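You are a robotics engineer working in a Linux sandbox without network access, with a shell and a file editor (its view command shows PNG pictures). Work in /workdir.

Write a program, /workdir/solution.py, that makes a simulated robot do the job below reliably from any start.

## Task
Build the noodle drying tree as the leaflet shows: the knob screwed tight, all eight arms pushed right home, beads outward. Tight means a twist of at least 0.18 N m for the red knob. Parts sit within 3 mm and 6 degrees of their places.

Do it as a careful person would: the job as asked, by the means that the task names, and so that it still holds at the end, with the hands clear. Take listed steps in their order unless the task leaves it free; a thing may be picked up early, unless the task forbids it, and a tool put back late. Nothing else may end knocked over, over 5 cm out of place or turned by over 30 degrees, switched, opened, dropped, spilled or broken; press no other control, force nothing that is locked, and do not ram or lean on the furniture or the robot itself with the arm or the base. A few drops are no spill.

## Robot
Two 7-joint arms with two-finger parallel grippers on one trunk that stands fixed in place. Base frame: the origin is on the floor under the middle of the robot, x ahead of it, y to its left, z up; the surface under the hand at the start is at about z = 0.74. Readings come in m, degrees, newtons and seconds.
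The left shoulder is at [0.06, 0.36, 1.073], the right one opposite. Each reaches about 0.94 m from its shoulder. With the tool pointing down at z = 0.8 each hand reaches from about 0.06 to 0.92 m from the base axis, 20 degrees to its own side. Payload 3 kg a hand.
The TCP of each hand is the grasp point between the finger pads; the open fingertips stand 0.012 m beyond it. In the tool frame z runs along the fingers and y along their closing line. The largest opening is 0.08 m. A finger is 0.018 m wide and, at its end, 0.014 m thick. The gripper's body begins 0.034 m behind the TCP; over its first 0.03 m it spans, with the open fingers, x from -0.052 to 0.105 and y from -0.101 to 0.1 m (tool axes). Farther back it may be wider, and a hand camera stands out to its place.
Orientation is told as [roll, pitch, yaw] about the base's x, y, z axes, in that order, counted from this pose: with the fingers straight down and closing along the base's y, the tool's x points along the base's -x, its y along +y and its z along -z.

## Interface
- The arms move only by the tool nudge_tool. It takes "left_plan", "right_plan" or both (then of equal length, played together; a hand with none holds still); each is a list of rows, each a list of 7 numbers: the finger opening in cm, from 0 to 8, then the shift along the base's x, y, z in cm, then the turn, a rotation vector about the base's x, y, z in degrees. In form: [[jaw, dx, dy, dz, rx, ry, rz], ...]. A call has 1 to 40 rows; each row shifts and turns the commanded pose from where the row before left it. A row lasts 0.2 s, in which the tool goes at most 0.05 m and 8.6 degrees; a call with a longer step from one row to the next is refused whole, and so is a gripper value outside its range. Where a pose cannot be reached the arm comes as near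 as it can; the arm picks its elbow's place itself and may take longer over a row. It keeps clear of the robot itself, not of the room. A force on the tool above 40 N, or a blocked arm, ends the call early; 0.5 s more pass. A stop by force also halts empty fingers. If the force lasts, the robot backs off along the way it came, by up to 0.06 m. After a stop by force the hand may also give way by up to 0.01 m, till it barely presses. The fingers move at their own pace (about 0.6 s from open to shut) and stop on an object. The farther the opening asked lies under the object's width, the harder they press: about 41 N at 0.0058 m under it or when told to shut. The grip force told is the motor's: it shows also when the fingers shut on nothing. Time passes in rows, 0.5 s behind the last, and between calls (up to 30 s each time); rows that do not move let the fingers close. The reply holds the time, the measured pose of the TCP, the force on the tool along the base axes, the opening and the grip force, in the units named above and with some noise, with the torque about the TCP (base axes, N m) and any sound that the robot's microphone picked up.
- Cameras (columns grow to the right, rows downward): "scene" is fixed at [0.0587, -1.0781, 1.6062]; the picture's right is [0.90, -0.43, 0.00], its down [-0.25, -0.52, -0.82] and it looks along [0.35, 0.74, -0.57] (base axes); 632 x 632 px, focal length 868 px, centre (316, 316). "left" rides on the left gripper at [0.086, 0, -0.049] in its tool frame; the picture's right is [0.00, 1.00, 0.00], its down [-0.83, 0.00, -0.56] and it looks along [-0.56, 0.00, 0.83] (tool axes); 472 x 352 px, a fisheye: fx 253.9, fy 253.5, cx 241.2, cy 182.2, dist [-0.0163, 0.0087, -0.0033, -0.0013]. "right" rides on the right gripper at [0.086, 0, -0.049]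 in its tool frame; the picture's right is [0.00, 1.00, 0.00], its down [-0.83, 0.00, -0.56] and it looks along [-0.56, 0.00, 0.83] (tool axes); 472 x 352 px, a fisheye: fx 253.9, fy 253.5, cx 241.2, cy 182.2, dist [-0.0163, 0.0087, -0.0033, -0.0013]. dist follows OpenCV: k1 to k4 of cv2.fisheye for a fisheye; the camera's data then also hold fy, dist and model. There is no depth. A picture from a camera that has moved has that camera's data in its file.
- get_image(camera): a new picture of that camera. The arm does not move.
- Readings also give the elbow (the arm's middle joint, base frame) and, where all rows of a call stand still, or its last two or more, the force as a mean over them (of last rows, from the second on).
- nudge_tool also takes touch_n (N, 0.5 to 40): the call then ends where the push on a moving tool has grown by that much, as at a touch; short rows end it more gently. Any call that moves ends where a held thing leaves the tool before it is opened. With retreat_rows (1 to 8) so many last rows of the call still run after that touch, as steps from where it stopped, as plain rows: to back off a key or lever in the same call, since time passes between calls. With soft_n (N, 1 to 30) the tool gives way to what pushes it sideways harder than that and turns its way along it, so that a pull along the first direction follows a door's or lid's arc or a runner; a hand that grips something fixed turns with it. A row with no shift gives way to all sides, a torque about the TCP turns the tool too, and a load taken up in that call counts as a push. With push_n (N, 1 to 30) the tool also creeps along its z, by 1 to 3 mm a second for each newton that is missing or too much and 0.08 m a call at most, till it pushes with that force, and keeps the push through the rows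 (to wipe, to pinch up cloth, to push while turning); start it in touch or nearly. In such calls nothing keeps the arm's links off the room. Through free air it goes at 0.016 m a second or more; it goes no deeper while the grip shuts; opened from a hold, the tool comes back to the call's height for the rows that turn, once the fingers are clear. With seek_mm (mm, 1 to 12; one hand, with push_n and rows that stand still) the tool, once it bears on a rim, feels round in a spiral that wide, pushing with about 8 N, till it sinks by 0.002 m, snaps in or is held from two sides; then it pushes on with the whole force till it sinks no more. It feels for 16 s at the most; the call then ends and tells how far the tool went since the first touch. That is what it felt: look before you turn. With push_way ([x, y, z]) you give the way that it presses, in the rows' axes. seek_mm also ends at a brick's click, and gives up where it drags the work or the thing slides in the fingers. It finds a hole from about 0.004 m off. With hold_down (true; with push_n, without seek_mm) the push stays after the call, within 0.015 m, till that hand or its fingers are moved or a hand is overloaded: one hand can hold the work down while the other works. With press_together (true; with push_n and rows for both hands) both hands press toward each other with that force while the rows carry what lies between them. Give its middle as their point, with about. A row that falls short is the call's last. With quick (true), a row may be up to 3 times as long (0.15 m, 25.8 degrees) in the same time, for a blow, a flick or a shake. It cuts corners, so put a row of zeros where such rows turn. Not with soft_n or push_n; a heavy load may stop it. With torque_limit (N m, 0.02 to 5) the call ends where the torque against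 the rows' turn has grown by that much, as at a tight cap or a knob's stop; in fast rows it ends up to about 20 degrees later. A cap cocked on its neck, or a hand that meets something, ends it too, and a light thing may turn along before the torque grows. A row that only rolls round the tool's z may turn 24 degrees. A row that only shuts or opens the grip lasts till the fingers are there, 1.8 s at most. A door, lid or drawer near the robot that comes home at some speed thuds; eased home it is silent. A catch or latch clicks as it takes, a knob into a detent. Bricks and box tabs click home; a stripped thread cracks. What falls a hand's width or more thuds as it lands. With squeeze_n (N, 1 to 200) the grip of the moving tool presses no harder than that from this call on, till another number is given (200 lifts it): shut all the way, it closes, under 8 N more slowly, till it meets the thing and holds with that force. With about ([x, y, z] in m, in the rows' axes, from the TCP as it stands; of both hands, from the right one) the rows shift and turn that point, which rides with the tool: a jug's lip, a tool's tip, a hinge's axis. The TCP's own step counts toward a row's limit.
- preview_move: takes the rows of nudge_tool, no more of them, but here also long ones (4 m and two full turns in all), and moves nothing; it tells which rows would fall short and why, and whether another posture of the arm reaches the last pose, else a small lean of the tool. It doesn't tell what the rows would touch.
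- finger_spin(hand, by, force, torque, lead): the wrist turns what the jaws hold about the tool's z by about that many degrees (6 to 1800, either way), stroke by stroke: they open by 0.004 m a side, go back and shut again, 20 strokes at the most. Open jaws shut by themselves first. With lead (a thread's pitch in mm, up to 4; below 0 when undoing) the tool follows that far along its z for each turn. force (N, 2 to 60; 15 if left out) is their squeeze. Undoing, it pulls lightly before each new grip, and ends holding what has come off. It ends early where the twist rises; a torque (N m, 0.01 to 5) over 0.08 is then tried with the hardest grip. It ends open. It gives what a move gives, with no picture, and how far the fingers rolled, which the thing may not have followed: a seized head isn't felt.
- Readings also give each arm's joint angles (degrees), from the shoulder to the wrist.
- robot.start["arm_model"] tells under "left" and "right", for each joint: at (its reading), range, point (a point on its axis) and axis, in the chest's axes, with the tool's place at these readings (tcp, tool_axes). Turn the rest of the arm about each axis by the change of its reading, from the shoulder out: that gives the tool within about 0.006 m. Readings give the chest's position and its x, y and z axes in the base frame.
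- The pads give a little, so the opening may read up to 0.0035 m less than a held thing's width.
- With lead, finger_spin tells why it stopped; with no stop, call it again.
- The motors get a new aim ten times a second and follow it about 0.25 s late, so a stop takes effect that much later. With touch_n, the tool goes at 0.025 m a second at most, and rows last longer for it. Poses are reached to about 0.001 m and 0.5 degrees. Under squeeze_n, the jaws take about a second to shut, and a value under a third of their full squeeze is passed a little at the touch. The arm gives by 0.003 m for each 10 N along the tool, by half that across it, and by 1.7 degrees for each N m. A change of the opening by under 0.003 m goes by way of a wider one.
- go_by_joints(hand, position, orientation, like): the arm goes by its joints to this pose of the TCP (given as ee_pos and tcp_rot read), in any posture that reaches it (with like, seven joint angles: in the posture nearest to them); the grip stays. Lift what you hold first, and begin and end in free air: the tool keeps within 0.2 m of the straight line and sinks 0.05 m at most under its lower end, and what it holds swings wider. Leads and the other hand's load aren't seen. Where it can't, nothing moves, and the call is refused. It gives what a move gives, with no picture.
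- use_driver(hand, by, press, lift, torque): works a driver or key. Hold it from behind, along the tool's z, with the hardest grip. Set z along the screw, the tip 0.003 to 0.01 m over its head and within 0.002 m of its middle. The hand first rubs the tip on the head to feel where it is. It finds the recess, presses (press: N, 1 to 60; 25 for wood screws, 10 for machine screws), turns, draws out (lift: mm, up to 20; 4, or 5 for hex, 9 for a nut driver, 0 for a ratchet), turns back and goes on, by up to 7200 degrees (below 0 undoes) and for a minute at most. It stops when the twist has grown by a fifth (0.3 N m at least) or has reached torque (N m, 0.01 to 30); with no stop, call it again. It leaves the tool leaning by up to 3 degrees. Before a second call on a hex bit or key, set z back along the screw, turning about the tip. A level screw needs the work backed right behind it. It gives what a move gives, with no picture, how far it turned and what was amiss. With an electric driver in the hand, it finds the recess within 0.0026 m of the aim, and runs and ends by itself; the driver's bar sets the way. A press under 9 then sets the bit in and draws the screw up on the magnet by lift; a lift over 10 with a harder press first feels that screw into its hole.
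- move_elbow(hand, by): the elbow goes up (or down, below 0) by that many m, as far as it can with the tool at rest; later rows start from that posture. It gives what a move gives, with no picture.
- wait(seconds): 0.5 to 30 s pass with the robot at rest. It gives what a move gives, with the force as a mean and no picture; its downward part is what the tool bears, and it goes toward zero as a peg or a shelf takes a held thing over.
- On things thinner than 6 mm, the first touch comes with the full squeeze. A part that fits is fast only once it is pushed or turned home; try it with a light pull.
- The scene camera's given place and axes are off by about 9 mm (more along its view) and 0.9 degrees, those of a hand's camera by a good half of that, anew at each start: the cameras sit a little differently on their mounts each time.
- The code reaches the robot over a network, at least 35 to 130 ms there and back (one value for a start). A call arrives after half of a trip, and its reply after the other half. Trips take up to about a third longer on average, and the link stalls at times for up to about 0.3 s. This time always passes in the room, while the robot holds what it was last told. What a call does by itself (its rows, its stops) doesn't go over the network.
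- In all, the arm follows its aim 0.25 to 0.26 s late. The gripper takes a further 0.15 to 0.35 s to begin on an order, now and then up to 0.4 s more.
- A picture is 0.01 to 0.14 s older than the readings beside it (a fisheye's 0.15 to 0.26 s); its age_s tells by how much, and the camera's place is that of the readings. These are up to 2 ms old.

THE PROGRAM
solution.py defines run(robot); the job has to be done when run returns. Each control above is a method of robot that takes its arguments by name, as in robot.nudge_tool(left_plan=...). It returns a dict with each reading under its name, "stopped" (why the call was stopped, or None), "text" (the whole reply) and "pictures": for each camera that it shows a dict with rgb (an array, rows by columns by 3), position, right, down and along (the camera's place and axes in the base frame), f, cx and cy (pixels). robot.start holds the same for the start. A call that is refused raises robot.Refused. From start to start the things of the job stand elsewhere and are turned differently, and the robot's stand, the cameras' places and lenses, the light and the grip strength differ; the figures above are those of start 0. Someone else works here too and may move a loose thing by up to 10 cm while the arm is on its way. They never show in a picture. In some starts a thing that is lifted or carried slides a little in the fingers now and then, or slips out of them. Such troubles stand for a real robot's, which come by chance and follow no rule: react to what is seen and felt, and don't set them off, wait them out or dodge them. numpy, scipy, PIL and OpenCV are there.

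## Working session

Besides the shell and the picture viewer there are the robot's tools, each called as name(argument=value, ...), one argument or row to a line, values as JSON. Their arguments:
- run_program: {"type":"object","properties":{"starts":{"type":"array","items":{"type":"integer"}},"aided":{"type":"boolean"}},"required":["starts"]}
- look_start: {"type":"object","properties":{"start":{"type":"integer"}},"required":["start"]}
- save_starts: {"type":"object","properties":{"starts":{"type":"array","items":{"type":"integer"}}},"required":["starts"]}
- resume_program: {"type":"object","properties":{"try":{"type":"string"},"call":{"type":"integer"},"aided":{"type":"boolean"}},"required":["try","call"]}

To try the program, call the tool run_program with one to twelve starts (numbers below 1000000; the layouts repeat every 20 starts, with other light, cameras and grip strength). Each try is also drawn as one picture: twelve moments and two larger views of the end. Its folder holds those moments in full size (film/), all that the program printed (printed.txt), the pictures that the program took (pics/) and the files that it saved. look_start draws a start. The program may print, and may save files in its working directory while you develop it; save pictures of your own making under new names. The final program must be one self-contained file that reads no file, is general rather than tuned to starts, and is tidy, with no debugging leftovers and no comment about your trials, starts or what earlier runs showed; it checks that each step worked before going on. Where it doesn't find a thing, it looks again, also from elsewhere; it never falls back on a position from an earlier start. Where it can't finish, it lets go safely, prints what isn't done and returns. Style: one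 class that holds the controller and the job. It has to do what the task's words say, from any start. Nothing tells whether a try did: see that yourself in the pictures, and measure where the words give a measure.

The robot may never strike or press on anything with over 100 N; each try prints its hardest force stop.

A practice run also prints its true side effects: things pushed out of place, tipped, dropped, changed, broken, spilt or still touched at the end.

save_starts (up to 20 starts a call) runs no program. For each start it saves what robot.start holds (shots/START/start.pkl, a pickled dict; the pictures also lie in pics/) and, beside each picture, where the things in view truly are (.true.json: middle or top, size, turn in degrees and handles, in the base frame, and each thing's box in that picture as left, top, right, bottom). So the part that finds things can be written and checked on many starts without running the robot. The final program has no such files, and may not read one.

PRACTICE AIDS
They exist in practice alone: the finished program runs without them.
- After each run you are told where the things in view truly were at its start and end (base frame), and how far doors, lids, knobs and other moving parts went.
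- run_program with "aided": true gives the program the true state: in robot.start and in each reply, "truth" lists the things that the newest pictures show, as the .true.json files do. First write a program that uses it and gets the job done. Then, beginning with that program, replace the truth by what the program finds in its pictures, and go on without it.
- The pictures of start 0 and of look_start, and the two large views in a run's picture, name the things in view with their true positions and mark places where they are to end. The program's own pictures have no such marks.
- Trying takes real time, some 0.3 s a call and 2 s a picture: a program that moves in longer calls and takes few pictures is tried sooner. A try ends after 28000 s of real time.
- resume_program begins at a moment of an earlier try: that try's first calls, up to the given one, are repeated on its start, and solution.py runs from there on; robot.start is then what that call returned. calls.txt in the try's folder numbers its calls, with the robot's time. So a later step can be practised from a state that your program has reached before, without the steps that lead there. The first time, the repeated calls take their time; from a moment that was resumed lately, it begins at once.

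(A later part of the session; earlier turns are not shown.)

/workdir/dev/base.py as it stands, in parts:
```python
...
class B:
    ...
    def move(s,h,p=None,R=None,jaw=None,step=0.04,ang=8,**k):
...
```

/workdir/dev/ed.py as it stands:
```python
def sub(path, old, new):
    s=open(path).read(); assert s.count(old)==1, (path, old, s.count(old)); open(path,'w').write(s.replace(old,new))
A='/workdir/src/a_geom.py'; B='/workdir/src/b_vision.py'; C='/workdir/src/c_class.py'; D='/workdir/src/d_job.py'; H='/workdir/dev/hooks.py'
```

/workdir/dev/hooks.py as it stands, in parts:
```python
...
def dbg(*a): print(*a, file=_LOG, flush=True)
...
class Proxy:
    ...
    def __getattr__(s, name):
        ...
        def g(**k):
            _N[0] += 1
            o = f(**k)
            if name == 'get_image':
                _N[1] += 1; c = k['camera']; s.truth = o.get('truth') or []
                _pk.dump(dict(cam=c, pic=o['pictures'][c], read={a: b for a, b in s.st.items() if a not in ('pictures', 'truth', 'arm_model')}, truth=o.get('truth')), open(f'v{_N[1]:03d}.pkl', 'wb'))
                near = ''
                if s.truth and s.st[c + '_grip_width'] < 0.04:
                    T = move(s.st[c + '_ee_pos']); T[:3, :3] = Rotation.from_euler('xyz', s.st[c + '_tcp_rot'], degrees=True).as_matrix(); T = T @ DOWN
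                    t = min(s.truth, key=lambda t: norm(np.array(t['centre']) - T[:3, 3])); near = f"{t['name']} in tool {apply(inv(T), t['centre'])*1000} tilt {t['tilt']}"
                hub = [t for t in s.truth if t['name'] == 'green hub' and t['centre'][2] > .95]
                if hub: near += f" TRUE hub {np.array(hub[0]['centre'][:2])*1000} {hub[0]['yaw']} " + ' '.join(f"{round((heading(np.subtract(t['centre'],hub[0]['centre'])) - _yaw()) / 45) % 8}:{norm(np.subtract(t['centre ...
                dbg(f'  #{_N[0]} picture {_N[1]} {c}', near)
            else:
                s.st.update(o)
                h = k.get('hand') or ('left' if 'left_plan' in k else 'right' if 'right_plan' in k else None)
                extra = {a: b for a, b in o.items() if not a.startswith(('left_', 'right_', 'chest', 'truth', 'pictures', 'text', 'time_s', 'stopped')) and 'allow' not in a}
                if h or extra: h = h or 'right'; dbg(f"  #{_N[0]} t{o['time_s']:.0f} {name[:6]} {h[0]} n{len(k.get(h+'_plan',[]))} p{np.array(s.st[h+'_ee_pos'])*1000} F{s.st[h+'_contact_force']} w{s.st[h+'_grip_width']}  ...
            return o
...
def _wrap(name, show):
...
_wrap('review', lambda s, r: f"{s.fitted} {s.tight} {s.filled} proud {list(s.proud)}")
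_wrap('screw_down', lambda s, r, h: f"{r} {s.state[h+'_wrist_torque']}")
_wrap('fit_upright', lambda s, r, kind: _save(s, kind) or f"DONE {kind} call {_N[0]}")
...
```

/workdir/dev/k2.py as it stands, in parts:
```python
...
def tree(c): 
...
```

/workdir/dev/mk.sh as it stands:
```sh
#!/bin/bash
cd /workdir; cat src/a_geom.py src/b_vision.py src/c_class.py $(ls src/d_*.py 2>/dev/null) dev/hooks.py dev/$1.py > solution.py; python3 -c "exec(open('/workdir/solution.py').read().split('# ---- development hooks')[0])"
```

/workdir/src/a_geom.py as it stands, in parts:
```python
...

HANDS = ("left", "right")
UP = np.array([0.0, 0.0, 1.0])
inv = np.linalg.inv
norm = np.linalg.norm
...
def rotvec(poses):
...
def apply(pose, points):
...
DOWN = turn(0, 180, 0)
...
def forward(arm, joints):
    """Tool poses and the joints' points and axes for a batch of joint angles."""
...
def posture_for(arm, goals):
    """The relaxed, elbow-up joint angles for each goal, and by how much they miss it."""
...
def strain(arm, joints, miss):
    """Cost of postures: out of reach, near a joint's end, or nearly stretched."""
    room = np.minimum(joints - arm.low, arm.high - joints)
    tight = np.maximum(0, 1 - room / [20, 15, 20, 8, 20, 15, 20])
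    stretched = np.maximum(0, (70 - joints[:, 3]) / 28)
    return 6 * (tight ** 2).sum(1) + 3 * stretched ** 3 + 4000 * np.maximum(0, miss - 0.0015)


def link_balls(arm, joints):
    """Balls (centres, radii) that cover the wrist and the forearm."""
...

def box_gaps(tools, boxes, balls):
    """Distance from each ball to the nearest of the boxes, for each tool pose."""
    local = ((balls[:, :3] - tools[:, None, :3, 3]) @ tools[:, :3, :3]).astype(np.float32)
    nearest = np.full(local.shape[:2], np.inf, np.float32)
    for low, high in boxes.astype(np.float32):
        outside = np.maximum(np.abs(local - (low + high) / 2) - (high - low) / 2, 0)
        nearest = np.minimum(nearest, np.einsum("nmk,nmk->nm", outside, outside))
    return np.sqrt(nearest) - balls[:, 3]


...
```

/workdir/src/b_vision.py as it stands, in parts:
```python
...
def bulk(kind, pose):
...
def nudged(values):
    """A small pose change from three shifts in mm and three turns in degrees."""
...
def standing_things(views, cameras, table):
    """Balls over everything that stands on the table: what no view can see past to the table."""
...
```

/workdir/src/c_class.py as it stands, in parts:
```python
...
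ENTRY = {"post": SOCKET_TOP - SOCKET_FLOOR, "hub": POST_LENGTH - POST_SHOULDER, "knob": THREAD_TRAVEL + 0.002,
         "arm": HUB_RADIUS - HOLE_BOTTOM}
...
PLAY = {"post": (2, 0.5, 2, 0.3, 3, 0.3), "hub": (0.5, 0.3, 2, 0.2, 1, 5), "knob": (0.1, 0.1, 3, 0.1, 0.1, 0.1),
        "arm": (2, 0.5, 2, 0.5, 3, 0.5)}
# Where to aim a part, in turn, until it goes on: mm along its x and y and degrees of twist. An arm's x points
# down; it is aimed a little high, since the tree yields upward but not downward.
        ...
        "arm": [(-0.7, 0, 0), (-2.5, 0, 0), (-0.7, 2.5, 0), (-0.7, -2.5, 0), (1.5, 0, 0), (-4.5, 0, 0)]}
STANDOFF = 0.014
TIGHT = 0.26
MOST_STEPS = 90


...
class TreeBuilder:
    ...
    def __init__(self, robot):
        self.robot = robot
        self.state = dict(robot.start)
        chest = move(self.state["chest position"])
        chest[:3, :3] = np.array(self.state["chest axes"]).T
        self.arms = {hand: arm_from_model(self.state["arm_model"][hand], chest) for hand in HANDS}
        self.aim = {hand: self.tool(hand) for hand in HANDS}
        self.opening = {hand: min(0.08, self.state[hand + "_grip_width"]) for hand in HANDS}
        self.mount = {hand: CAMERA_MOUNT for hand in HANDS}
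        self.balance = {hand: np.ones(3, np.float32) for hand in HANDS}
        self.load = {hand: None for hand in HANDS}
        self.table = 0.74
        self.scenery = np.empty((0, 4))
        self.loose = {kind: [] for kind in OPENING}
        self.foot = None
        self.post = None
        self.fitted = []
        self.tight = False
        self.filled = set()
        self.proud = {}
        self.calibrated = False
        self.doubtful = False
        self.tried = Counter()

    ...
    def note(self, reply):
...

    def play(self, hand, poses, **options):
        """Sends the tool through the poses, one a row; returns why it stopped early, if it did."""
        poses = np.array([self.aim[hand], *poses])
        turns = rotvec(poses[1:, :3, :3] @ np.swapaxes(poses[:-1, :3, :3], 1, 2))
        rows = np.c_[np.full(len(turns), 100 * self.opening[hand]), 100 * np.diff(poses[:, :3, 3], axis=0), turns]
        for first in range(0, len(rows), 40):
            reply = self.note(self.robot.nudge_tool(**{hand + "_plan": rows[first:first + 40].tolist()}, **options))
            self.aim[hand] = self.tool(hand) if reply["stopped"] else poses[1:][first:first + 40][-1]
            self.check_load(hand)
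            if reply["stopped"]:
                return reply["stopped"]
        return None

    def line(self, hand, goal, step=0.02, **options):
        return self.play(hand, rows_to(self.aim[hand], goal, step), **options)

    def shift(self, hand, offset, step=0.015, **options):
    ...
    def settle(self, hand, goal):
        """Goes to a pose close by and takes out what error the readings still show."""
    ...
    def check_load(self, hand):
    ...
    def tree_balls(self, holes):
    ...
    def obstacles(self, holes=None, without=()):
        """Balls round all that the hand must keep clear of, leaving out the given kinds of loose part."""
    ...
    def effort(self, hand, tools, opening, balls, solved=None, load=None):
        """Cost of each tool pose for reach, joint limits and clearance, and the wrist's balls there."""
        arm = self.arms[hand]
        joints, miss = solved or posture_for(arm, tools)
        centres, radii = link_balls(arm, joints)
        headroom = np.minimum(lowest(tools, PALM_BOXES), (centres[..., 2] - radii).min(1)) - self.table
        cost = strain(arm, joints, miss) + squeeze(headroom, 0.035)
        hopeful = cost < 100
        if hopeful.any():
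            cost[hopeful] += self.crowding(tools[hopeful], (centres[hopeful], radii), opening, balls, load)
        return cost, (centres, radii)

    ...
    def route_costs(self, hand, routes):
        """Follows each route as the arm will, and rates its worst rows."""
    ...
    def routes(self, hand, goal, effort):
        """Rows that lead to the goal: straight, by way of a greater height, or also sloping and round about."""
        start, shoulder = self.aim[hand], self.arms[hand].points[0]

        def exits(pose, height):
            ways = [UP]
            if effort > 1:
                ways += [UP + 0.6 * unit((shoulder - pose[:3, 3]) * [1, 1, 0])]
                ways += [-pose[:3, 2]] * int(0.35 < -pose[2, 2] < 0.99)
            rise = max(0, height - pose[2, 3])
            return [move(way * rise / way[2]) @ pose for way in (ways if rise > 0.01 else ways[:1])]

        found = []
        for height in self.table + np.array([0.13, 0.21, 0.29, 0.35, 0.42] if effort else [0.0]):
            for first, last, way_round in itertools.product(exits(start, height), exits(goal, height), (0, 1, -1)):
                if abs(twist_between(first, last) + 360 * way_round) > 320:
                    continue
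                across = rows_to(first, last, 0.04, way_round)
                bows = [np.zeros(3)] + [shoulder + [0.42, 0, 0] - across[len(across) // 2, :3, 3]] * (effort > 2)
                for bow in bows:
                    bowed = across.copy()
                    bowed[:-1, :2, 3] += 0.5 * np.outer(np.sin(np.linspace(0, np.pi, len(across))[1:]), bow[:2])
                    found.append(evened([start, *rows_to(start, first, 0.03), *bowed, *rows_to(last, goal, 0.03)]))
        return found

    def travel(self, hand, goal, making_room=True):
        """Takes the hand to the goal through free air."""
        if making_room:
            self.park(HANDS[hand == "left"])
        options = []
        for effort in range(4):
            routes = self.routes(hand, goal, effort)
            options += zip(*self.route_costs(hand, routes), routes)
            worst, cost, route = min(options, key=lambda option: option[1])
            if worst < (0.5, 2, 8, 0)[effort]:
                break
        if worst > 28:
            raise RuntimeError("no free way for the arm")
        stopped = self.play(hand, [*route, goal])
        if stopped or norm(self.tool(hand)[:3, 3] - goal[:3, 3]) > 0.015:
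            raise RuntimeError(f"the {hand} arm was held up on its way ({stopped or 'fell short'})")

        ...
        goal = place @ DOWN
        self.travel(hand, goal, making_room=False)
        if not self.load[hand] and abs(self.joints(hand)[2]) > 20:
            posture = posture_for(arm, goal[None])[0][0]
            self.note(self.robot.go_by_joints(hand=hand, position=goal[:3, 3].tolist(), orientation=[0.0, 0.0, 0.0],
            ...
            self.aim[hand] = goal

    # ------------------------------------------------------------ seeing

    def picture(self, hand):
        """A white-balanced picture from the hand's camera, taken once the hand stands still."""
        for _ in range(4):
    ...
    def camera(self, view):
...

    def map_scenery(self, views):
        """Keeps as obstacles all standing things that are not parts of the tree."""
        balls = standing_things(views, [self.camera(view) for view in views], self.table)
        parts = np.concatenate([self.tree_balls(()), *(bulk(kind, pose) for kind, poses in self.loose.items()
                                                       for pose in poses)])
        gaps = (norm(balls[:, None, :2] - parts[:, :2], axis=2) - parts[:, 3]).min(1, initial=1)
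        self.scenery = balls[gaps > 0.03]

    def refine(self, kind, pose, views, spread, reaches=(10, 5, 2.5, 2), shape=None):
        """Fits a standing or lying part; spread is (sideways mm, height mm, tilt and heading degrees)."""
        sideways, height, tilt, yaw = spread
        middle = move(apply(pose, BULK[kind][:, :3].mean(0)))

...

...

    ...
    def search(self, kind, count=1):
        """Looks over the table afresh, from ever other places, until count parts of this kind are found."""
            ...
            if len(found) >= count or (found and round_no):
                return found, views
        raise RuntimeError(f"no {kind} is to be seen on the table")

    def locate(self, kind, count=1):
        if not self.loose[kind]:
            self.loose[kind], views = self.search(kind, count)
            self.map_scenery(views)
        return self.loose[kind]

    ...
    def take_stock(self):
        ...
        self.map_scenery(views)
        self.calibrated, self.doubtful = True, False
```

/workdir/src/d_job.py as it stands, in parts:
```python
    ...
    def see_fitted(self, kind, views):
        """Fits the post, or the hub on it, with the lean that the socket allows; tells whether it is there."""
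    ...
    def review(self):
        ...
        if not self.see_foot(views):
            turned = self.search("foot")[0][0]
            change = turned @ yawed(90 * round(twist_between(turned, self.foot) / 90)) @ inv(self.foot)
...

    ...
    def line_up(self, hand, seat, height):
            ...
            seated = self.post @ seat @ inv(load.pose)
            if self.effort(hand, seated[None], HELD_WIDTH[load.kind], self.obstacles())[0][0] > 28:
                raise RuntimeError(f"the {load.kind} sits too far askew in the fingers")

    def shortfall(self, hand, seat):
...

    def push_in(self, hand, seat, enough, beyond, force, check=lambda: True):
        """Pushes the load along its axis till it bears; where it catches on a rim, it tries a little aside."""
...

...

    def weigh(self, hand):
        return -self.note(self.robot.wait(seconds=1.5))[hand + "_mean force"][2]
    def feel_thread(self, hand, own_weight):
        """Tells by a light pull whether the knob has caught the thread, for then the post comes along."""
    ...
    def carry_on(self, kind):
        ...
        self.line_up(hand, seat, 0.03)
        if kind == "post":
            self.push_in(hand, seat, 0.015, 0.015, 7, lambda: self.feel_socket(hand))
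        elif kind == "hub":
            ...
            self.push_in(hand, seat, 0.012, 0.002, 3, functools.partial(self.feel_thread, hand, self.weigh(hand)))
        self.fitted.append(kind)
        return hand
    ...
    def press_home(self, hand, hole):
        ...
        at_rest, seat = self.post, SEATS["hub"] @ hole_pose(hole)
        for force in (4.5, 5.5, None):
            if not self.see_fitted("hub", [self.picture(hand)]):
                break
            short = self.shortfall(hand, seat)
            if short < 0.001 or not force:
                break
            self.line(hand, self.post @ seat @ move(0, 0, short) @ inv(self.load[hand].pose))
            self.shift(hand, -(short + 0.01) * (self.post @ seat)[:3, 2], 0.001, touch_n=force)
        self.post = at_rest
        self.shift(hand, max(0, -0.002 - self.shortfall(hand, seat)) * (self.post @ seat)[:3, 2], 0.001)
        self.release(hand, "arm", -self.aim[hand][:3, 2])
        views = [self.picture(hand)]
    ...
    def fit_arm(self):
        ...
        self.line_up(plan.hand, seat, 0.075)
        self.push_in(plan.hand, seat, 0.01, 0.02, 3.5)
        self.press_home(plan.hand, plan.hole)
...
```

```bash
cd /workdir; cat > dev/mv.py <<'E'
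import sys,pickle,glob,numpy as np
for run in sys.argv[1:]:
    last={}
    for f in sorted(glob.glob(f'runs/{run}/v[0-9]*.pkl')):
        l=pickle.load(open(f,'rb'))
        for t in l['truth'] or []:
            n=t['name']; c=np.array(t['centre'])
            if n in('drying arm','notched rest'): continue
            if n in last and c[2]<.79 and np.linalg.norm(c-last[n][0])>.004: print(run,n,last[n][1],last[n][0],'->',f[-7:-4],c,t['yaw'],t['tilt'],'t',l['read']['time_s'],l['cam'],l['read'][l['cam']+'_ee_pos'])
            last[n]=(c,f[-7:-4])
E
python3 dev/mv.py 022_start{1,2,3,4,5,6}; grep -E "picture 2[4-9] |touch_n': 7|touch_n': 2" runs/022_start6/trace.txt | sed -e 's/nudge_ //; s/  */ /g; s/ q\[[^]]*\]//' | cut -c1-150 | head -24
```

```text
022_start1 red knob 062 [ 0.489 -0.471  0.757] -> 063 [ 0.48  -0.542  0.757] -94.0 0 t 412.6 right [0.4877, -0.4706, 0.8212]
022_start6 marble foot 018 [0.74  0.014 0.767] -> 019 [ 0.702 -0.022  0.767] 53.0 0 t 111.5 right [0.5835, 0.0059, 0.8498]
022_start6 square post 029 [0.739 0.012 0.926] -> 030 [0.81  0.291 0.752] 58.0 90 t 366.1 left [0.7116, 0.0019, 1.1044]
 #79 picture 24 left 
 #82 picture 25 left 
 #85 picture 26 left 
 #88 picture 27 left 
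 #97 picture 28 left square post in tool [5.09 0.11 2.65] tilt 0
 #100 picture 29 left square post in tool [ 5.32 -0.28 2.28] tilt 0
 #103 t185 l n40 p[738.2 12.6 876.2] F[0.5, 0.7, -0.2] w0.0237 {'touch_n': 7} row 33 (left hand): touch 
 #105 t190 l n17 p[743.1 7.8 877.4] F[0.1, 0.6, -0.8] w0.0237 {'touch_n': 2} 
 #110 t202 l n40 p[739.2 10. 876.3] F[-0.5, 0.5, 0.5] w0.0237 {'touch_n': 7} row 32 (left hand): touch 
 #112 t207 l n16 p[744.3 7.3 878.5] F[0.3, 0.5, -0.6] w0.0237 {'touch_n': 2} 
 #117 t220 l n40 p[738. 12.5 876.2] F[0.7, 0.2, -0.5] w0.0237 {'touch_n': 7} row 34 (left hand): touch 
 #119 t225 l n17 p[742.7 9.4 878.8] F[-0.8, -0.2, -0.4] w0.0237 {'touch_n': 2} 
 #125 t239 l n40 p[739.7 13.3 876.1] F[0.6, 0.1, 0.8] w0.0237 {'touch_n': 7} row 33 (left hand): touch 
 #127 t244 l n16 p[744. 9.1 876.6] F[-0.4, 0.7, -1.1] w0.0237 {'touch_n': 2} 
 #131 t256 l n40 p[736.3 11.1 876.3] F[0.5, -0.4, 0.8] w0.0237 {'touch_n': 7} row 33 (left hand): touch 
 #133 t260 l n16 p[740.6 7.7 877.1] F[0.2, 0.3, -0.4] w0.0237 {'touch_n': 2} 
 #139 t274 l n40 p[737.1 12.5 876.4] F[-0.5, -0.6, 0.2] w0.0237 {'touch_n': 7} row 33 (left hand): touch 
 #141 t279 l n16 p[741. 11.4 879.3] F[0.3, -0.2, -0.8] w0.0237 {'touch_n': 2} 
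 #146 t292 l n40 p[740.4 10.8 876.1] F[0.9, 1.3, -0.2] w0.0237 {'touch_n': 7} row 34 (left hand): touch 
 #148 t297 l n16 p[744.1 7.9 877. ] F[-0.1, 0.0, -0.1] w0.0237 {'touch_n': 2} 
 #152 t309 l n40 p[738. 12.3 876.4] F[-0.8, 0.4, -0.7] w0.0237 {'touch_n': 7} row 33 (left hand): touch 
 #154 t314 l n17 p[741.9 8.2 879.3] F[0.3, -0.4, -0.6] w0.0237 {'touch_n': 2} 
 #160 t328 l n40 p[737.6 10.9 876.4] F[-0.9, 0.0, 1.2] w0.0237 {'touch_n': 7} row 35 (left hand): touch 
 #162 t333 l n17 p[742.8 7.6 878.2] F[0.1, -0.3, -0.6] w0.0237 {'touch_n': 2} 
```

```bash
cd /workdir; cat > /tmp/e.py <<'E'
exec(open('/workdir/dev/ed.py').read())
sub(A,'''    """Cost of postures: out of reach, near a joint's end, or nearly stretched."""''','''    """Cost of postures: out of reach, near a joint's end, nearly stretched, or with the wrist about to flip."""''')
sub(A,'''    return 6 * (tight ** 2).sum(1) + 3 * stretched ** 3 + 4000 * np.maximum(0, miss - 0.0015)''',
'''    flipping = np.clip((35 - joints[:, 5]) / 25, 0, 2)
    return 6 * (tight ** 2).sum(1) + 3 * stretched ** 3 + 4 * flipping ** 2 + 4000 * np.maximum(0, miss - 0.0015)''')
sub(A,'''def box_gaps(''','''def parking_of(arm, table):
    """Where an idle hand waits: its pose, the arm's posture there, and balls round the arm and its mast."""
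    shoulder = arm.points[0]
    pose = move(shoulder[0] + 0.3, shoulder[1] + 0.14 * np.sign(shoulder[1]), table + 0.4) @ DOWN
    joints = posture_for(arm, pose[None])[0]
    centres, radii = link_balls(arm, joints)
    palm = apply(pose, [[0, -0.06, -0.05], [0, 0.06, -0.05], [0.07, 0, -0.07], [0, 0, -0.13]])
    return SimpleNamespace(pose=pose, joints=joints[0],
                           balls=np.r_[np.c_[centres[0], radii + 0.025], np.c_[palm, np.full(4, 0.085)]])


def box_gaps(''')
sub(A,'''"""Where an idle hand waits: its pose, the arm's posture there, and balls round the arm and its mast."""''','''"""Where an idle hand waits: its pose, the arm's posture there, and generous balls round the arm."""''')
sub(C,'''        self.scenery = np.empty((0, 4))
''','''        self.parking = {hand: parking_of(self.arms[hand], self.table) for hand in HANDS}
        self.scenery = np.empty((0, 4))
''')
sub(A,'''HANDS = ("left", "right")
''','''HANDS = ("left", "right")
OTHER = {"left": "right", "right": "left"}
''')
s=open(C).read()
a=s.index('    def play(self'); b=s.index('    def line(self')
s=s[:a]+'''    def plan_of(self, hand, poses):
        """The poses as the rows that the robot takes."""
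        poses = np.array([self.aim[hand], *poses])
        turns = rotvec(poses[1:, :3, :3] @ np.swapaxes(poses[:-1, :3, :3], 1, 2))
        rows = np.c_[np.full(len(turns), 100 * self.opening[hand]), 100 * np.diff(poses[:, :3, 3], axis=0), turns]
        return {hand + "_plan": rows.tolist()}

    def play(self, hand, poses, **options):
        """Sends the tool through the poses, one a row; returns why it stopped early, if it did."""
        for first in range(0, len(poses), 40):
            part = poses[first:first + 40]
            reply = self.note(self.robot.nudge_tool(**self.plan_of(hand, part), **options))
            stopped, tool = reply["stopped"], self.tool(hand)
            astray = norm((tool - part[-1])[:3, 3]) > 0.008 and "soft_n" not in options
            if not stopped and (astray or "out of reach" in reply["text"]):
                stopped = FELL_SHORT
            self.aim[hand] = tool if stopped or "soft_n" in options else part[-1]
            self.check_load(hand)
            if stopped:
                return stopped
        return None

'''+s[b:]
a=s.index('    def travel(self'); b=s.index('    # ------------------------------------------------------------ seeing')
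s=s[:a]+'''    def find_route(self, hand, goal):
        """The best route to the goal that is free and that the robot says it can follow, or None."""
        options = []
        for effort, good_enough in enumerate((0.5, 2, 8, BLOCKED)):
            routes = self.routes(hand, goal, effort)
            options = sorted([*options, *zip(*self.route_costs(hand, routes), routes)], key=lambda option: option[1])
            for _ in range(3):
                if not options or options[0][0] > good_enough:
                    break
                route = options.pop(0)[2]
                thinned = route[::-1][::len(route) // 40 + 1][::-1]
                if "fall short" not in self.robot.preview_move(**self.plan_of(hand, thinned))["text"]:
                    return [*route, goal]
        return None

    def travel(self, hand, goal, making_room=True):
        """Takes the hand to the goal through free air; an empty one sets out afresh if its arm is wound up."""
        if making_room:
            self.park(OTHER[hand])
        for last_try in (False, False, True):
            self.raise_elbow(hand)
            route = self.find_route(hand, goal)
            if route:
                stopped = self.play(hand, route)
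                if not stopped:
                    return
                if stopped != FELL_SHORT:
                    raise RuntimeError(f"the {hand} arm was held up on its way: {stopped}")
            elif self.load[hand] or last_try:
                break
            else:
                self.unwind(hand)
        raise RuntimeError(f"no free way for the {hand} arm")

    def raise_elbow(self, hand):
        """Brings an elbow that has drifted sideways back up."""
        arm = self.arms[hand]
        relaxed = posture_for(arm, self.aim[hand][None])[0]
        wanted, present = forward(arm, np.array([relaxed[0], self.joints(hand)]))[1][:, 3, 2]
        if wanted > present + 0.03:
            self.note(self.robot.move_elbow(hand=hand, by=float(wanted - present)))

    def unwind(self, hand):
        """Takes the hand high up, and from there by its joints into its parking posture."""
        parking, high = self.parking[hand], self.aim[hand].copy()
        if high[2, 3] < parking.pose[2, 3] - 0.02:
            high[:3, 3] += (parking.pose - high)[:3, 3] * [0.3, 0.3, 1]
            route = self.find_route(hand, high)
            if not route or self.play(hand, route):
                raise RuntimeError(f"the {hand} arm does not get up")
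        self.note(self.robot.go_by_joints(hand=hand, position=parking.pose[:3, 3].tolist(),
                                          orientation=[0.0, 0.0, 0.0], like=parking.joints.tolist()))
        self.aim[hand] = parking.pose

    def park(self, hand):
        """Takes the hand up and aside, and unwinds the arm there."""
        if norm((self.aim[hand] - self.parking[hand].pose)[:3, 3]) > 0.02:
            self.travel(hand, self.parking[hand].pose, making_room=False)
            if not self.load[hand] and abs(self.joints(hand) - self.parking[hand].joints).max() > 25:
                self.unwind(hand)

'''+s[b:]
a=s.index('    def map_scenery(self'); b=s.index('    def refine(self')
s=s[:a]+'''    def map_scenery(self, views):
        self.scenery = standing_things(views, [self.camera(view) for view in views], self.table)
        self.prune_scenery()

    def prune_scenery(self):
        """Leaves as scenery only the standing things that are not parts of the tree."""
        parts = np.concatenate([self.tree_balls(()), *(bulk(kind, pose) for kind, poses in self.loose.items()
                                                       for pose in poses)])
        gaps = (norm(self.scenery[:, None, :2] - parts[:, :2], axis=2) - parts[:, 3]).min(1, initial=1)
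        self.scenery = self.scenery[gaps > 0.03]

'''+s[b:]
open(C,'w').write(s)
sub(C,'''                return found, views
''','''                return found
''')
sub(C,'''            self.loose[kind], views = self.search(kind, count)
            self.map_scenery(views)
''','''            self.loose[kind] = self.search(kind, count)
            self.prune_scenery()
''')
sub(D,'self.search("foot")[0][0]','self.search("foot")[0]')
sub(C,'''        self.calibrated, self.doubtful = True, False
''','''        self.calibrated = self.doubtful = True
''')
sub(C,'''        if hopeful.any():
''','''        if hopeful.any():
            balls = np.r_[balls, self.parking[OTHER[hand]].balls]
''')
sub(C,'''MOST_STEPS = 90
''','''BLOCKED = 28
FELL_SHORT = "fell short"
MOST_STEPS = 90
''')
sub(C,'''"arm": (2, 0.5, 2, 0.5, 3, 0.5)}''','''"arm": (3, 0.5, 4, 0.5, 0.5, 0.5)}''')
a=open(C).read(); i=a.index('# Where to aim a part'); j=a.index('STANDOFF = ')
open(C,'w').write(a[:i]+'''# How to aim a part, in turn, until it goes on: mm along its x and y, degrees about its y and z. An arm's x points
# down; it is aimed a little high and tip down, since the tree leans away under the push and its hole rises.
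SIDESTEPS = [(2, 0, 0, 0), (-2, 0, 0, 0), (0, 2, 0, 0), (0, -2, 0, 0)]
SQUARE_AIMS = [(0, 0, 0, 0), (0, 0, 0, 3), (0, 0, 0, -3), *SIDESTEPS, (0, 0, 0, 6), (0, 0, 0, -6)]
AIMS = {"post": SQUARE_AIMS, "hub": SQUARE_AIMS, "knob": [(0, 0, 0, 0), *SIDESTEPS],
        "arm": [(-0.8, 0, -0.7, 0), (-3.5, 0, -2.5, 0), (2.5, 0, -0.7, 0), (-0.8, 4, -0.7, 0), (-0.8, -4, -0.7, 0)]}
'''+a[j:])
sub(D,'''self.obstacles())[0][0] > 28:''','''self.obstacles())[0][0] > BLOCKED:''')
s=open(D).read()
a=s.index('    def push_in(self'); b=s.index('    def weigh(self')
s=s[:a]+'''    def push_in(self, hand, seat, beyond, force, seated):
        """Pushes the load along its axis till it bears; where it is not seated then, it tries a little aside."""
        load, target = self.load[hand], self.post @ seat
        gap, axis = ENTRY[load.kind] + STANDOFF / 2, target[:3, 2]
        for x, y, pitch, twist in AIMS[load.kind]:
            self.settle(hand, target @ nudged([x, y, 1000 * gap, 0, pitch, twist]) @ inv(load.pose))
            bears = self.shift(hand, -(self.shortfall(hand, seat) + beyond) * axis, 0.0013, touch_n=force)
            if bears and seated():
                return
            self.shift(hand, (gap - self.shortfall(hand, seat)) * axis, 0.003)
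            if not bears:
                break
        self.shift(hand, STANDOFF * axis)
        raise RuntimeError(f"the {load.kind} does not go onto its seat")

    def ease_in(self, hand, seat, force):
        """Keeps a steady push on the load and gives way sideways, till it goes no deeper; returns the shortfall."""
        way, short = -(self.post @ seat)[:3, 2], self.shortfall(hand, seat)
        for _ in range(5):
            self.play(hand, [self.aim[hand]] * 12, push_n=force, push_way=way.tolist(), soft_n=1)
            before, short = short, self.shortfall(hand, seat)
            if before - short < 0.0007 or short < -0.006:
                break
        return short

    def feel_socket(self, hand):
        """Tells by a light push to the side whether walls are round the post's lower end."""
        self.shift(hand, 0.002 * UP)
        start = self.tool(hand)
        walled = self.shift(hand, 0.006 * start[:3, 1], 0.0004, touch_n=2)
        self.line(hand, start)
        if not walled:
            self.shift(hand, (ENTRY["post"] + STANDOFF) * UP)
            raise RuntimeError("the foot's socket is not where it was")
        return True

'''+s[b:]
a=s.index('        if kind == "post":\n            self.push_in'); b=s.index('        self.fitted.append(kind)')
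s=s[:a]+'''        short = functools.partial(self.shortfall, hand, seat)
        if kind == "post":
            self.push_in(hand, seat, 0.015, 7, lambda: short() < 0.015 and self.feel_socket(hand))
        elif kind == "hub":
            self.push_in(hand, seat, 0.008, 7, lambda: short() < 0.005)
        else:
            own_weight = self.weigh(hand)
            self.push_in(hand, seat, 0.002, 3, lambda: short() < 0.012 and self.feel_thread(hand, own_weight))
'''+s[b:]
open(D,'w').write(s)
sub(D,'''        for force in (4.5, 5.5, None):
            if not self.see_fitted("hub", [self.picture(hand)]):
                break
            short = self.shortfall(hand, seat)
            if short < 0.001 or not force:
                break
            self.line(hand, self.post @ seat @ move(0, 0, short) @ inv(self.load[hand].pose))
            self.shift(hand, -(short + 0.01) * (self.post @ seat)[:3, 2], 0.001, touch_n=force)
        self.post = at_rest
        self.shift(hand, max(0, -0.002 - self.shortfall(hand, seat)) * (self.post @ seat)[:3, 2], 0.001)
''','''        for force in (4, 5, None):
            if not self.see_fitted("hub", [self.picture(hand)]):
                break
            short = self.shortfall(hand, seat)
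            if short < 0.0013 or not force:
                break
            self.line(hand, self.post @ seat @ nudged([0, 0, 1000 * short, 0, -0.5, 0]) @ inv(self.load[hand].pose))
            self.ease_in(hand, seat, force)
        self.post = at_rest
        self.shift(hand, max(0, -0.002 - self.shortfall(hand, seat)) * (self.post @ seat)[:3, 2], 0.0008, soft_n=1)
''')
sub(D,'''self.push_in(plan.hand, seat, 0.01, 0.02, 3.5)''','''self.push_in(plan.hand, seat, 0.02, 3, lambda: self.ease_in(plan.hand, seat, 3.5) < 0.004)''')
sub(H,'''            else:
                s.st.update(o)''','''            elif name == 'preview_move':
                if 'short' in o['text']: dbg(f'  #{_N[0]} preview', o['text'][:170])
            else:
                s.st.update(o)''')
sub(H,'''_wrap('screw_down\'''','''_wrap('unwind', lambda s, r, h: f"{h}")
_wrap('screw_down\'''')
E
python3 /tmp/e.py; dev/mk.sh r2; grep -n "self.table" src/c_class.py | head -3; cat runs/003_start0/printed.txt | grep -a "would" | cut -c1-150 | head;  grep -a "stopped': None" runs/003_start0/printed.txt | cut -c1-160 | head
```

```text
63:        self.table = 0.74
64:        self.parking = {hand: parking_of(self.arms[hand], self.table) for hand in HANDS}
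181:        headroom = np.minimum(lowest(tools, PALM_BOXES), (centres[..., 2] - radii).min(1)) - self.table
{'stopped': None, 'text': 'right hand would fall short: row 3 (row 3: the arm is stretched; short by 0.384 m and 0.0 degrees; no clear posture reaches
{'stopped': None, 'text': 'right hand would fall short: row 1 (row 1: joint 2, 7 at its end (1 is at the shoulder); short by 0.001 m and 6.0 degrees; 
{'stopped': None, 'text': 'right hand would fall short: row 3 (row 3: the arm is stretched; short by 0.384 m and 0.0 degrees; no clear posture reaches the last 
{'stopped': None, 'text': 'right hand would fall short: row 1 (row 1: joint 2, 7 at its end (1 is at the shoulder); short by 0.001 m and 6.0 degrees; another po
```

```bash
cd /workdir; cat > /tmp/e.py <<'E'
exec(open('/workdir/dev/ed.py').read())
sub(C,'''if "fall short" not in self.robot.preview_move(**self.plan_of(hand, thinned))["text"]:''','''if hand + " hand would fall short" not in self.robot.preview_move(**self.plan_of(hand, thinned)):''')
sub(H,"if 'short' in o['text']:","if 'would fall short:' in o['text']:")
E
python3 /tmp/e.py; dev/mk.sh r2
```

```text
(no output)
```

run_program(
  starts=[3,4,6,7,8,10],
  aided=true,
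)

```text
start 3: the program ran to its end; ended at 1158 s after 599 calls; force stops 0; side effects: none; picture: runs/026_start3/film.png
truly, at the start (base frame, m): marble foot middle [0.577, 0.08, 0.767], turned -28.0 degrees; square post middle [0.568, 0.317, 0.752], turned 58.0 degrees; green hub middle [0.35, 0.123, 0.759], turned -81.0 degrees; drying arm middle [0.348, 0.35, 0.763], turned -103.0 degrees; drying arm middle [0.339, 0.311, 0.763], turned -103.0 degrees; drying arm middle [0.33, 0.274, 0.763], turned -103.0 degrees; drying arm middle [0.321, 0.237, 0.763], turned -103.0 degrees; drying arm middle [0.37, -0.13, 0.763], turned -84.0 degrees; drying arm middle [0.374, -0.17, 0.763], turned -84.0 degrees; drying arm middle [0.378, -0.208, 0.763], turned -84.0 degrees; drying arm middle [0.382, -0.244, 0.763], turned -84.0 degrees; red knob middle [0.506, -0.275, 0.757], turned 76.0 degrees; notched rest middle [0.341, 0.292, 0.751], turned -103.0 degrees; leaflet middle [0.862, 0.084, 0.873], turned -90.0 degrees; notched rest middle [0.382, -0.187, 0.751], turned -84.0 degrees
truly, at the end (base frame, m): marble foot middle [0.577, 0.08, 0.767], turned -28.0 degrees; square post middle [0.576, 0.08, 0.88], turned -118.0 degrees; green hub middle [0.576, 0.08, 0.969], turned -28.0 degrees; drying arm middle [0.553, 0.16, 0.961], turned 17.0 degrees; drying arm middle [0.649, 0.039, 0.961], turned -121.0 degrees; drying arm middle [0.599, 0.0, 0.961], turned -164.0 degrees; drying arm middle [0.504, 0.12, 0.961], turned 60.0 degrees; drying arm middle [0.618, 0.152, 0.961], turned -30.0 degrees; drying arm middle [0.496, 0.057, 0.961], turned 105.0 degrees; drying arm middle [0.656, 0.103, 0.961], turned -74.0 degrees; drying arm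 middle [0.536, 0.007, 0.961], turned 151.0 degrees; red knob middle [0.576, 0.08, 1.005], turned 128.0 degrees; notched rest middle [0.341, 0.293, 0.751], turned -103.0 degrees
The drying tree is built.
#172 the hub slipped out of the fingers | #244 the knob no longer lies where it was

start 4: the program ran to its end; ended at 1457 s after 796 calls; force stops 0; side effects: noodle arm3 is still touched; picture: runs/026_start4/film.png
truly, at the start (base frame, m): marble foot middle [0.325, -0.161, 0.767], turned -165.0 degrees; square post middle [0.657, 0.083, 0.752], turned 59.0 degrees; green hub middle [0.542, -0.271, 0.759], turned 109.0 degrees; drying arm middle [0.339, 0.225, 0.763], turned -79.0 degrees; drying arm middle [0.347, 0.186, 0.763], turned -79.0 degrees; drying arm middle [0.354, 0.149, 0.763], turned -79.0 degrees; drying arm middle [0.362, 0.111, 0.763], turned -79.0 degrees; drying arm middle [0.338, -0.342, 0.763], turned -108.0 degrees; drying arm middle [0.326, -0.38, 0.763], turned -108.0 degrees; drying arm middle [0.315, -0.416, 0.763], turned -108.0 degrees; drying arm middle [0.304, -0.451, 0.763], turned -108.0 degrees; red knob middle [0.295, -0.53, 0.757], turned -179.0 degrees; notched rest middle [0.356, 0.169, 0.751], turned -79.0 degrees; leaflet middle [0.772, -0.281, 0.873], turned -99.0 degrees; notched rest middle [0.326, -0.399, 0.751], turned -108.0 degrees
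truly, at the end (base frame, m): marble foot middle [0.325, -0.161, 0.767], turned -165.0 degrees; square post middle [0.325, -0.162, 0.88], turned -165.0 degrees; green hub middle [0.325, -0.162, 0.969], turned 105.0 degrees; drying arm middle [0.254, -0.119, 0.961], turned 59.0 degrees; drying arm middle [0.397, -0.204, 0.961], turned -120.0 degrees; drying arm middle [0.354, 0.147, 0.763], turned -79.0 degrees; drying arm middle [0.265, -0.266, 0.963], turned 150.0 degrees; drying arm middle [0.406, -0.14, 0.961], turned -74.0 degrees; drying arm middle [0.367, -0.09, 0.961], turned -30.0 degrees; drying arm middle [0.348, -0.242, 0.961], turned -163.0 degrees; drying arm middle [0.303, -0.082, 0.961], turned 16.0 degrees; red knob middle [0.325, -0.162, 1.005], turned -180.0 degrees; notched rest middle [0.328, -0.395, 0.751], turned -108.0 degrees
GAVE UP ['2 of the arms are not in', 'the tree is not checked']
#407 the fingers did not close on the arm | #491 the fingers did not close on the arm | #551 the tree is not where it was | #612 the fingers did not close on the arm | #671 the tree is not where it was | #732 the fingers did not close on the arm | #796 the tree is not where it was

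start 6: the program ran to its end; ended at 1232 s after 735 calls; force stops 1, the hardest at 40 N; side effects: noodle arm4 is still touched; picture: runs/026_start6/film.png
truly, at the start (base frame, m): marble foot middle [0.74, 0.014, 0.767], turned 51.0 degrees; square post middle [0.81, 0.291, 0.752], turned 58.0 degrees; green hub middle [0.524, -0.003, 0.759], turned 135.0 degrees; drying arm middle [0.637, 0.357, 0.763], turned -108.0 degrees; drying arm middle [0.624, 0.319, 0.763], turned -108.0 degrees; drying arm middle [0.613, 0.283, 0.763], turned -108.0 degrees; drying arm middle [0.601, 0.247, 0.763], turned -108.0 degrees; drying arm middle [0.512, -0.214, 0.763], turned -82.0 degrees; drying arm middle [0.517, -0.254, 0.763], turned -82.0 degrees; drying arm middle [0.523, -0.291, 0.763], turned -82.0 degrees; drying arm middle [0.528, -0.327, 0.763], turned -82.0 degrees; red knob middle [0.6, -0.404, 0.757], turned 51.0 degrees; notched rest middle [0.526, -0.271, 0.751], turned -82.0 degrees; notched rest middle [0.625, 0.3, 0.751], turned -108.0 degrees; leaflet middle [0.998, -0.096, 0.873], turned -88.0 degrees
truly, at the end (base frame, m): marble foot middle [0.74, 0.014, 0.767], turned 51.0 degrees; square post middle [0.74, 0.014, 0.88], turned 51.0 degrees; green hub middle [0.74, 0.014, 0.969], turned 140.0 degrees; drying arm middle [0.637, 0.357, 0.763], turned -108.0 degrees; drying arm middle [0.624, 0.319, 0.763], turned -108.0 degrees; drying arm middle [0.613, 0.283, 0.763], turned -108.0 degrees; drying arm middle [0.601, 0.247, 0.763], turned -108.0 degrees; drying arm middle [0.858, 0.023, 1.037], turned -85.0 degrees; drying arm middle [0.678, 0.069, 0.961], turned 48.0 degrees; drying arm middle [0.523, -0.293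, 0.763], turned -82.0 degrees; drying arm middle [0.528, -0.331, 0.763], turned -82.0 degrees; red knob middle [0.74, 0.014, 1.005], turned -7.0 degrees; leaflet middle [0.998, -0.096, 0.873], turned -88.0 degrees
GAVE UP ['7 of the arms are not in', 'the tree is not checked']
#171 the fingers did not close on the hub | #343 the tree is not where it was | #419 the tree is not where it was | #495 the tree is not where it was | #576 the tree is not where it was | #659 the tree is not where it was | #735 the tree is not where it was

start 7: the program ran to its end; ended at 1008 s after 535 calls; force stops 0; side effects: none; picture: runs/026_start7/film.png
truly, at the start (base frame, m): marble foot middle [0.497, -0.107, 0.767], turned 158.0 degrees; square post middle [0.703, 0.23, 0.752], turned 113.0 degrees; green hub middle [0.683, -0.117, 0.759], turned 47.0 degrees; drying arm middle [0.477, 0.165, 0.763], turned -57.0 degrees; drying arm middle [0.498, 0.132, 0.763], turned -57.0 degrees; drying arm middle [0.519, 0.1, 0.763], turned -57.0 degrees; drying arm middle [0.539, 0.068, 0.763], turned -57.0 degrees; drying arm middle [0.628, -0.302, 0.763], turned -102.0 degrees; drying arm middle [0.619, -0.341, 0.763], turned -102.0 degrees; drying arm middle [0.611, -0.378, 0.763], turned -102.0 degrees; drying arm middle [0.603, -0.414, 0.763], turned -102.0 degrees; red knob middle [0.554, -0.486, 0.757], turned -57.0 degrees; notched rest middle [0.513, 0.12, 0.751], turned -57.0 degrees; notched rest middle [0.621, -0.36, 0.751], turned -102.0 degrees
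truly, at the end (base frame, m): marble foot middle [0.497, -0.107, 0.767], turned 158.0 degrees; square post middle [0.497, -0.108, 0.88], turned -112.0 degrees; green hub middle [0.497, -0.108, 0.969], turned 67.0 degrees; drying arm middle [0.421, -0.074, 0.961], turned 66.0 degrees; drying arm middle [0.465, -0.031, 0.961], turned 22.0 degrees; drying arm middle [0.421, -0.14, 0.961], turned 112.0 degrees; drying arm middle [0.465, -0.184, 0.961], turned 157.0 degrees; drying arm middle [0.527, -0.185, 0.961], turned -160.0 degrees; drying arm middle [0.529, -0.031, 0.961], turned -23.0 degrees; drying arm middle [0.574, -0.14, 0.961], turned -114.0 degrees; drying arm middle [0.574, -0.076, 0.961], turned -69.0 degrees; red knob middle [0.497, -0.108, 1.005], turned -94.0 degrees
The drying tree is built.

start 8: the program ran to its end; ended at 1125 s after 587 calls; force stops 0; side effects: none; picture: runs/026_start8/film.png
truly, at the start (base frame, m): marble foot middle [0.415, -0.014, 0.767], turned 40.0 degrees; square post middle [0.491, 0.309, 0.752], turned 89.0 degrees; green hub middle [0.676, -0.325, 0.759], turned 40.0 degrees; drying arm middle [0.378, 0.291, 0.763], turned -114.0 degrees; drying arm middle [0.361, 0.254, 0.763], turned -114.0 degrees; drying arm middle [0.346, 0.22, 0.763], turned -114.0 degrees; drying arm middle [0.331, 0.185, 0.763], turned -114.0 degrees; drying arm middle [0.414, -0.199, 0.763], turned -56.0 degrees; drying arm middle [0.436, -0.232, 0.763], turned -56.0 degrees; drying arm middle [0.458, -0.264, 0.763], turned -56.0 degrees; drying arm middle [0.478, -0.294, 0.763], turned -56.0 degrees; red knob middle [0.337, -0.446, 0.757], turned -139.0 degrees; notched rest middle [0.36, 0.235, 0.751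], turned -114.0 degrees; leaflet middle [0.721, 0.103, 0.873], turned -92.0 degrees; notched rest middle [0.451, -0.244, 0.751], turned -56.0 degrees; mixing basin middle [0.835, 0.48, 0.783], turned -90.0 degrees
truly, at the end (base frame, m): marble foot middle [0.416, -0.013, 0.767], turned 40.0 degrees; square post middle [0.416, -0.013, 0.88], turned -140.0 degrees; green hub middle [0.416, -0.013, 0.969], turned 40.0 degrees; drying arm middle [0.363, 0.051, 0.961], turned 40.0 degrees; drying arm middle [0.408, -0.096, 0.961], turned 175.0 degrees; drying arm middle [0.424, 0.069, 0.961], turned -6.0 degrees; drying arm middle [0.352, -0.066, 0.961], turned 129.0 degrees; drying arm middle [0.469, -0.078, 0.961], turned -140.0 degrees; drying arm middle [0.499, -0.022, 0.961], turned -97.0 degrees; drying arm middle [0.481, 0.038, 0.961], turned -53.0 degrees; drying arm middle [0.333, -0.006, 0.961], turned 86.0 degrees; red knob middle [0.416, -0.013, 1.005], turned -111.0 degrees
The drying tree is built.
#568 no free way for the right arm

start 10: the program ran to its end; ended at 1152 s after 658 calls; force stops 0; side effects: noodle arm3 is still touched; picture: runs/026_start10/film.png
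truly, at the start (base frame, m): marble foot middle [0.755, -0.096, 0.767], turned -84.0 degrees; square post middle [0.817, 0.129, 0.752], turned 100.0 degrees; green hub middle [0.847, -0.302, 0.759], turned 76.0 degrees; drying arm middle [0.657, 0.311, 0.763], turned -91.0 degrees; drying arm middle [0.656, 0.271, 0.763], turned -91.0 degrees; drying arm middle [0.656, 0.233, 0.763], turned -91.0 degrees; drying arm middle [0.655, 0.195, 0.763], turned -91.0 degrees; drying arm middle [0.683, -0.298, 0.763], turned -81.0 degrees; drying arm middle [0.689, -0.337, 0.763], turned -81.0 degrees; drying arm middle [0.695, -0.375, 0.763], turned -81.0 degrees; drying arm middle [0.701, -0.411, 0.763], turned -81.0 degrees; red knob middle [0.682, -0.497, 0.757], turned -74.0 degrees; notched rest middle [0.662, 0.253, 0.751], turned -91.0 degrees; notched rest middle [0.698, -0.354, 0.751], turned -81.0 degrees
truly, at the end (base frame, m): marble foot middle [0.755, -0.096, 0.767], turned -84.0 degrees; square post middle [0.755, -0.096, 0.88], turned -85.0 degrees; green hub middle [0.755, -0.096, 0.969], turned 95.0 degrees; drying arm middle [0.658, 0.312, 0.763], turned -91.0 degrees; drying arm middle [0.657, 0.273, 0.763], turned -91.0 degrees; drying arm middle [0.656, 0.235, 0.763], turned -91.0 degrees; drying arm middle [0.876, -0.086, 1.038], turned -84.0 degrees; drying arm middle [0.683, -0.298, 0.763], turned -81.0 degrees; drying arm middle [0.689, -0.337, 0.763], turned -81.0 degrees; drying arm middle [0.695, -0.375, 0.763], turned -81.0 degrees; drying arm middle [0.701, -0.411, 0.763], turned -81.0 degrees; red knob middle [0.755, -0.096, 1.005], turned -81.0 degrees; leaflet middle [1.036, 0.048, 0.873], turned -80.0 degrees; notched rest middle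 [0.698, -0.354, 0.751], turned -81.0 degrees
GAVE UP ['8 of the arms are not in', 'the tree is not checked']
#138 the post no longer lies where it was | #305 the tree is not where it was | #374 the tree is not where it was | #443 the tree is not where it was | #515 the tree is not where it was | #585 the tree is not where it was | #658 the tree is not where it was
```

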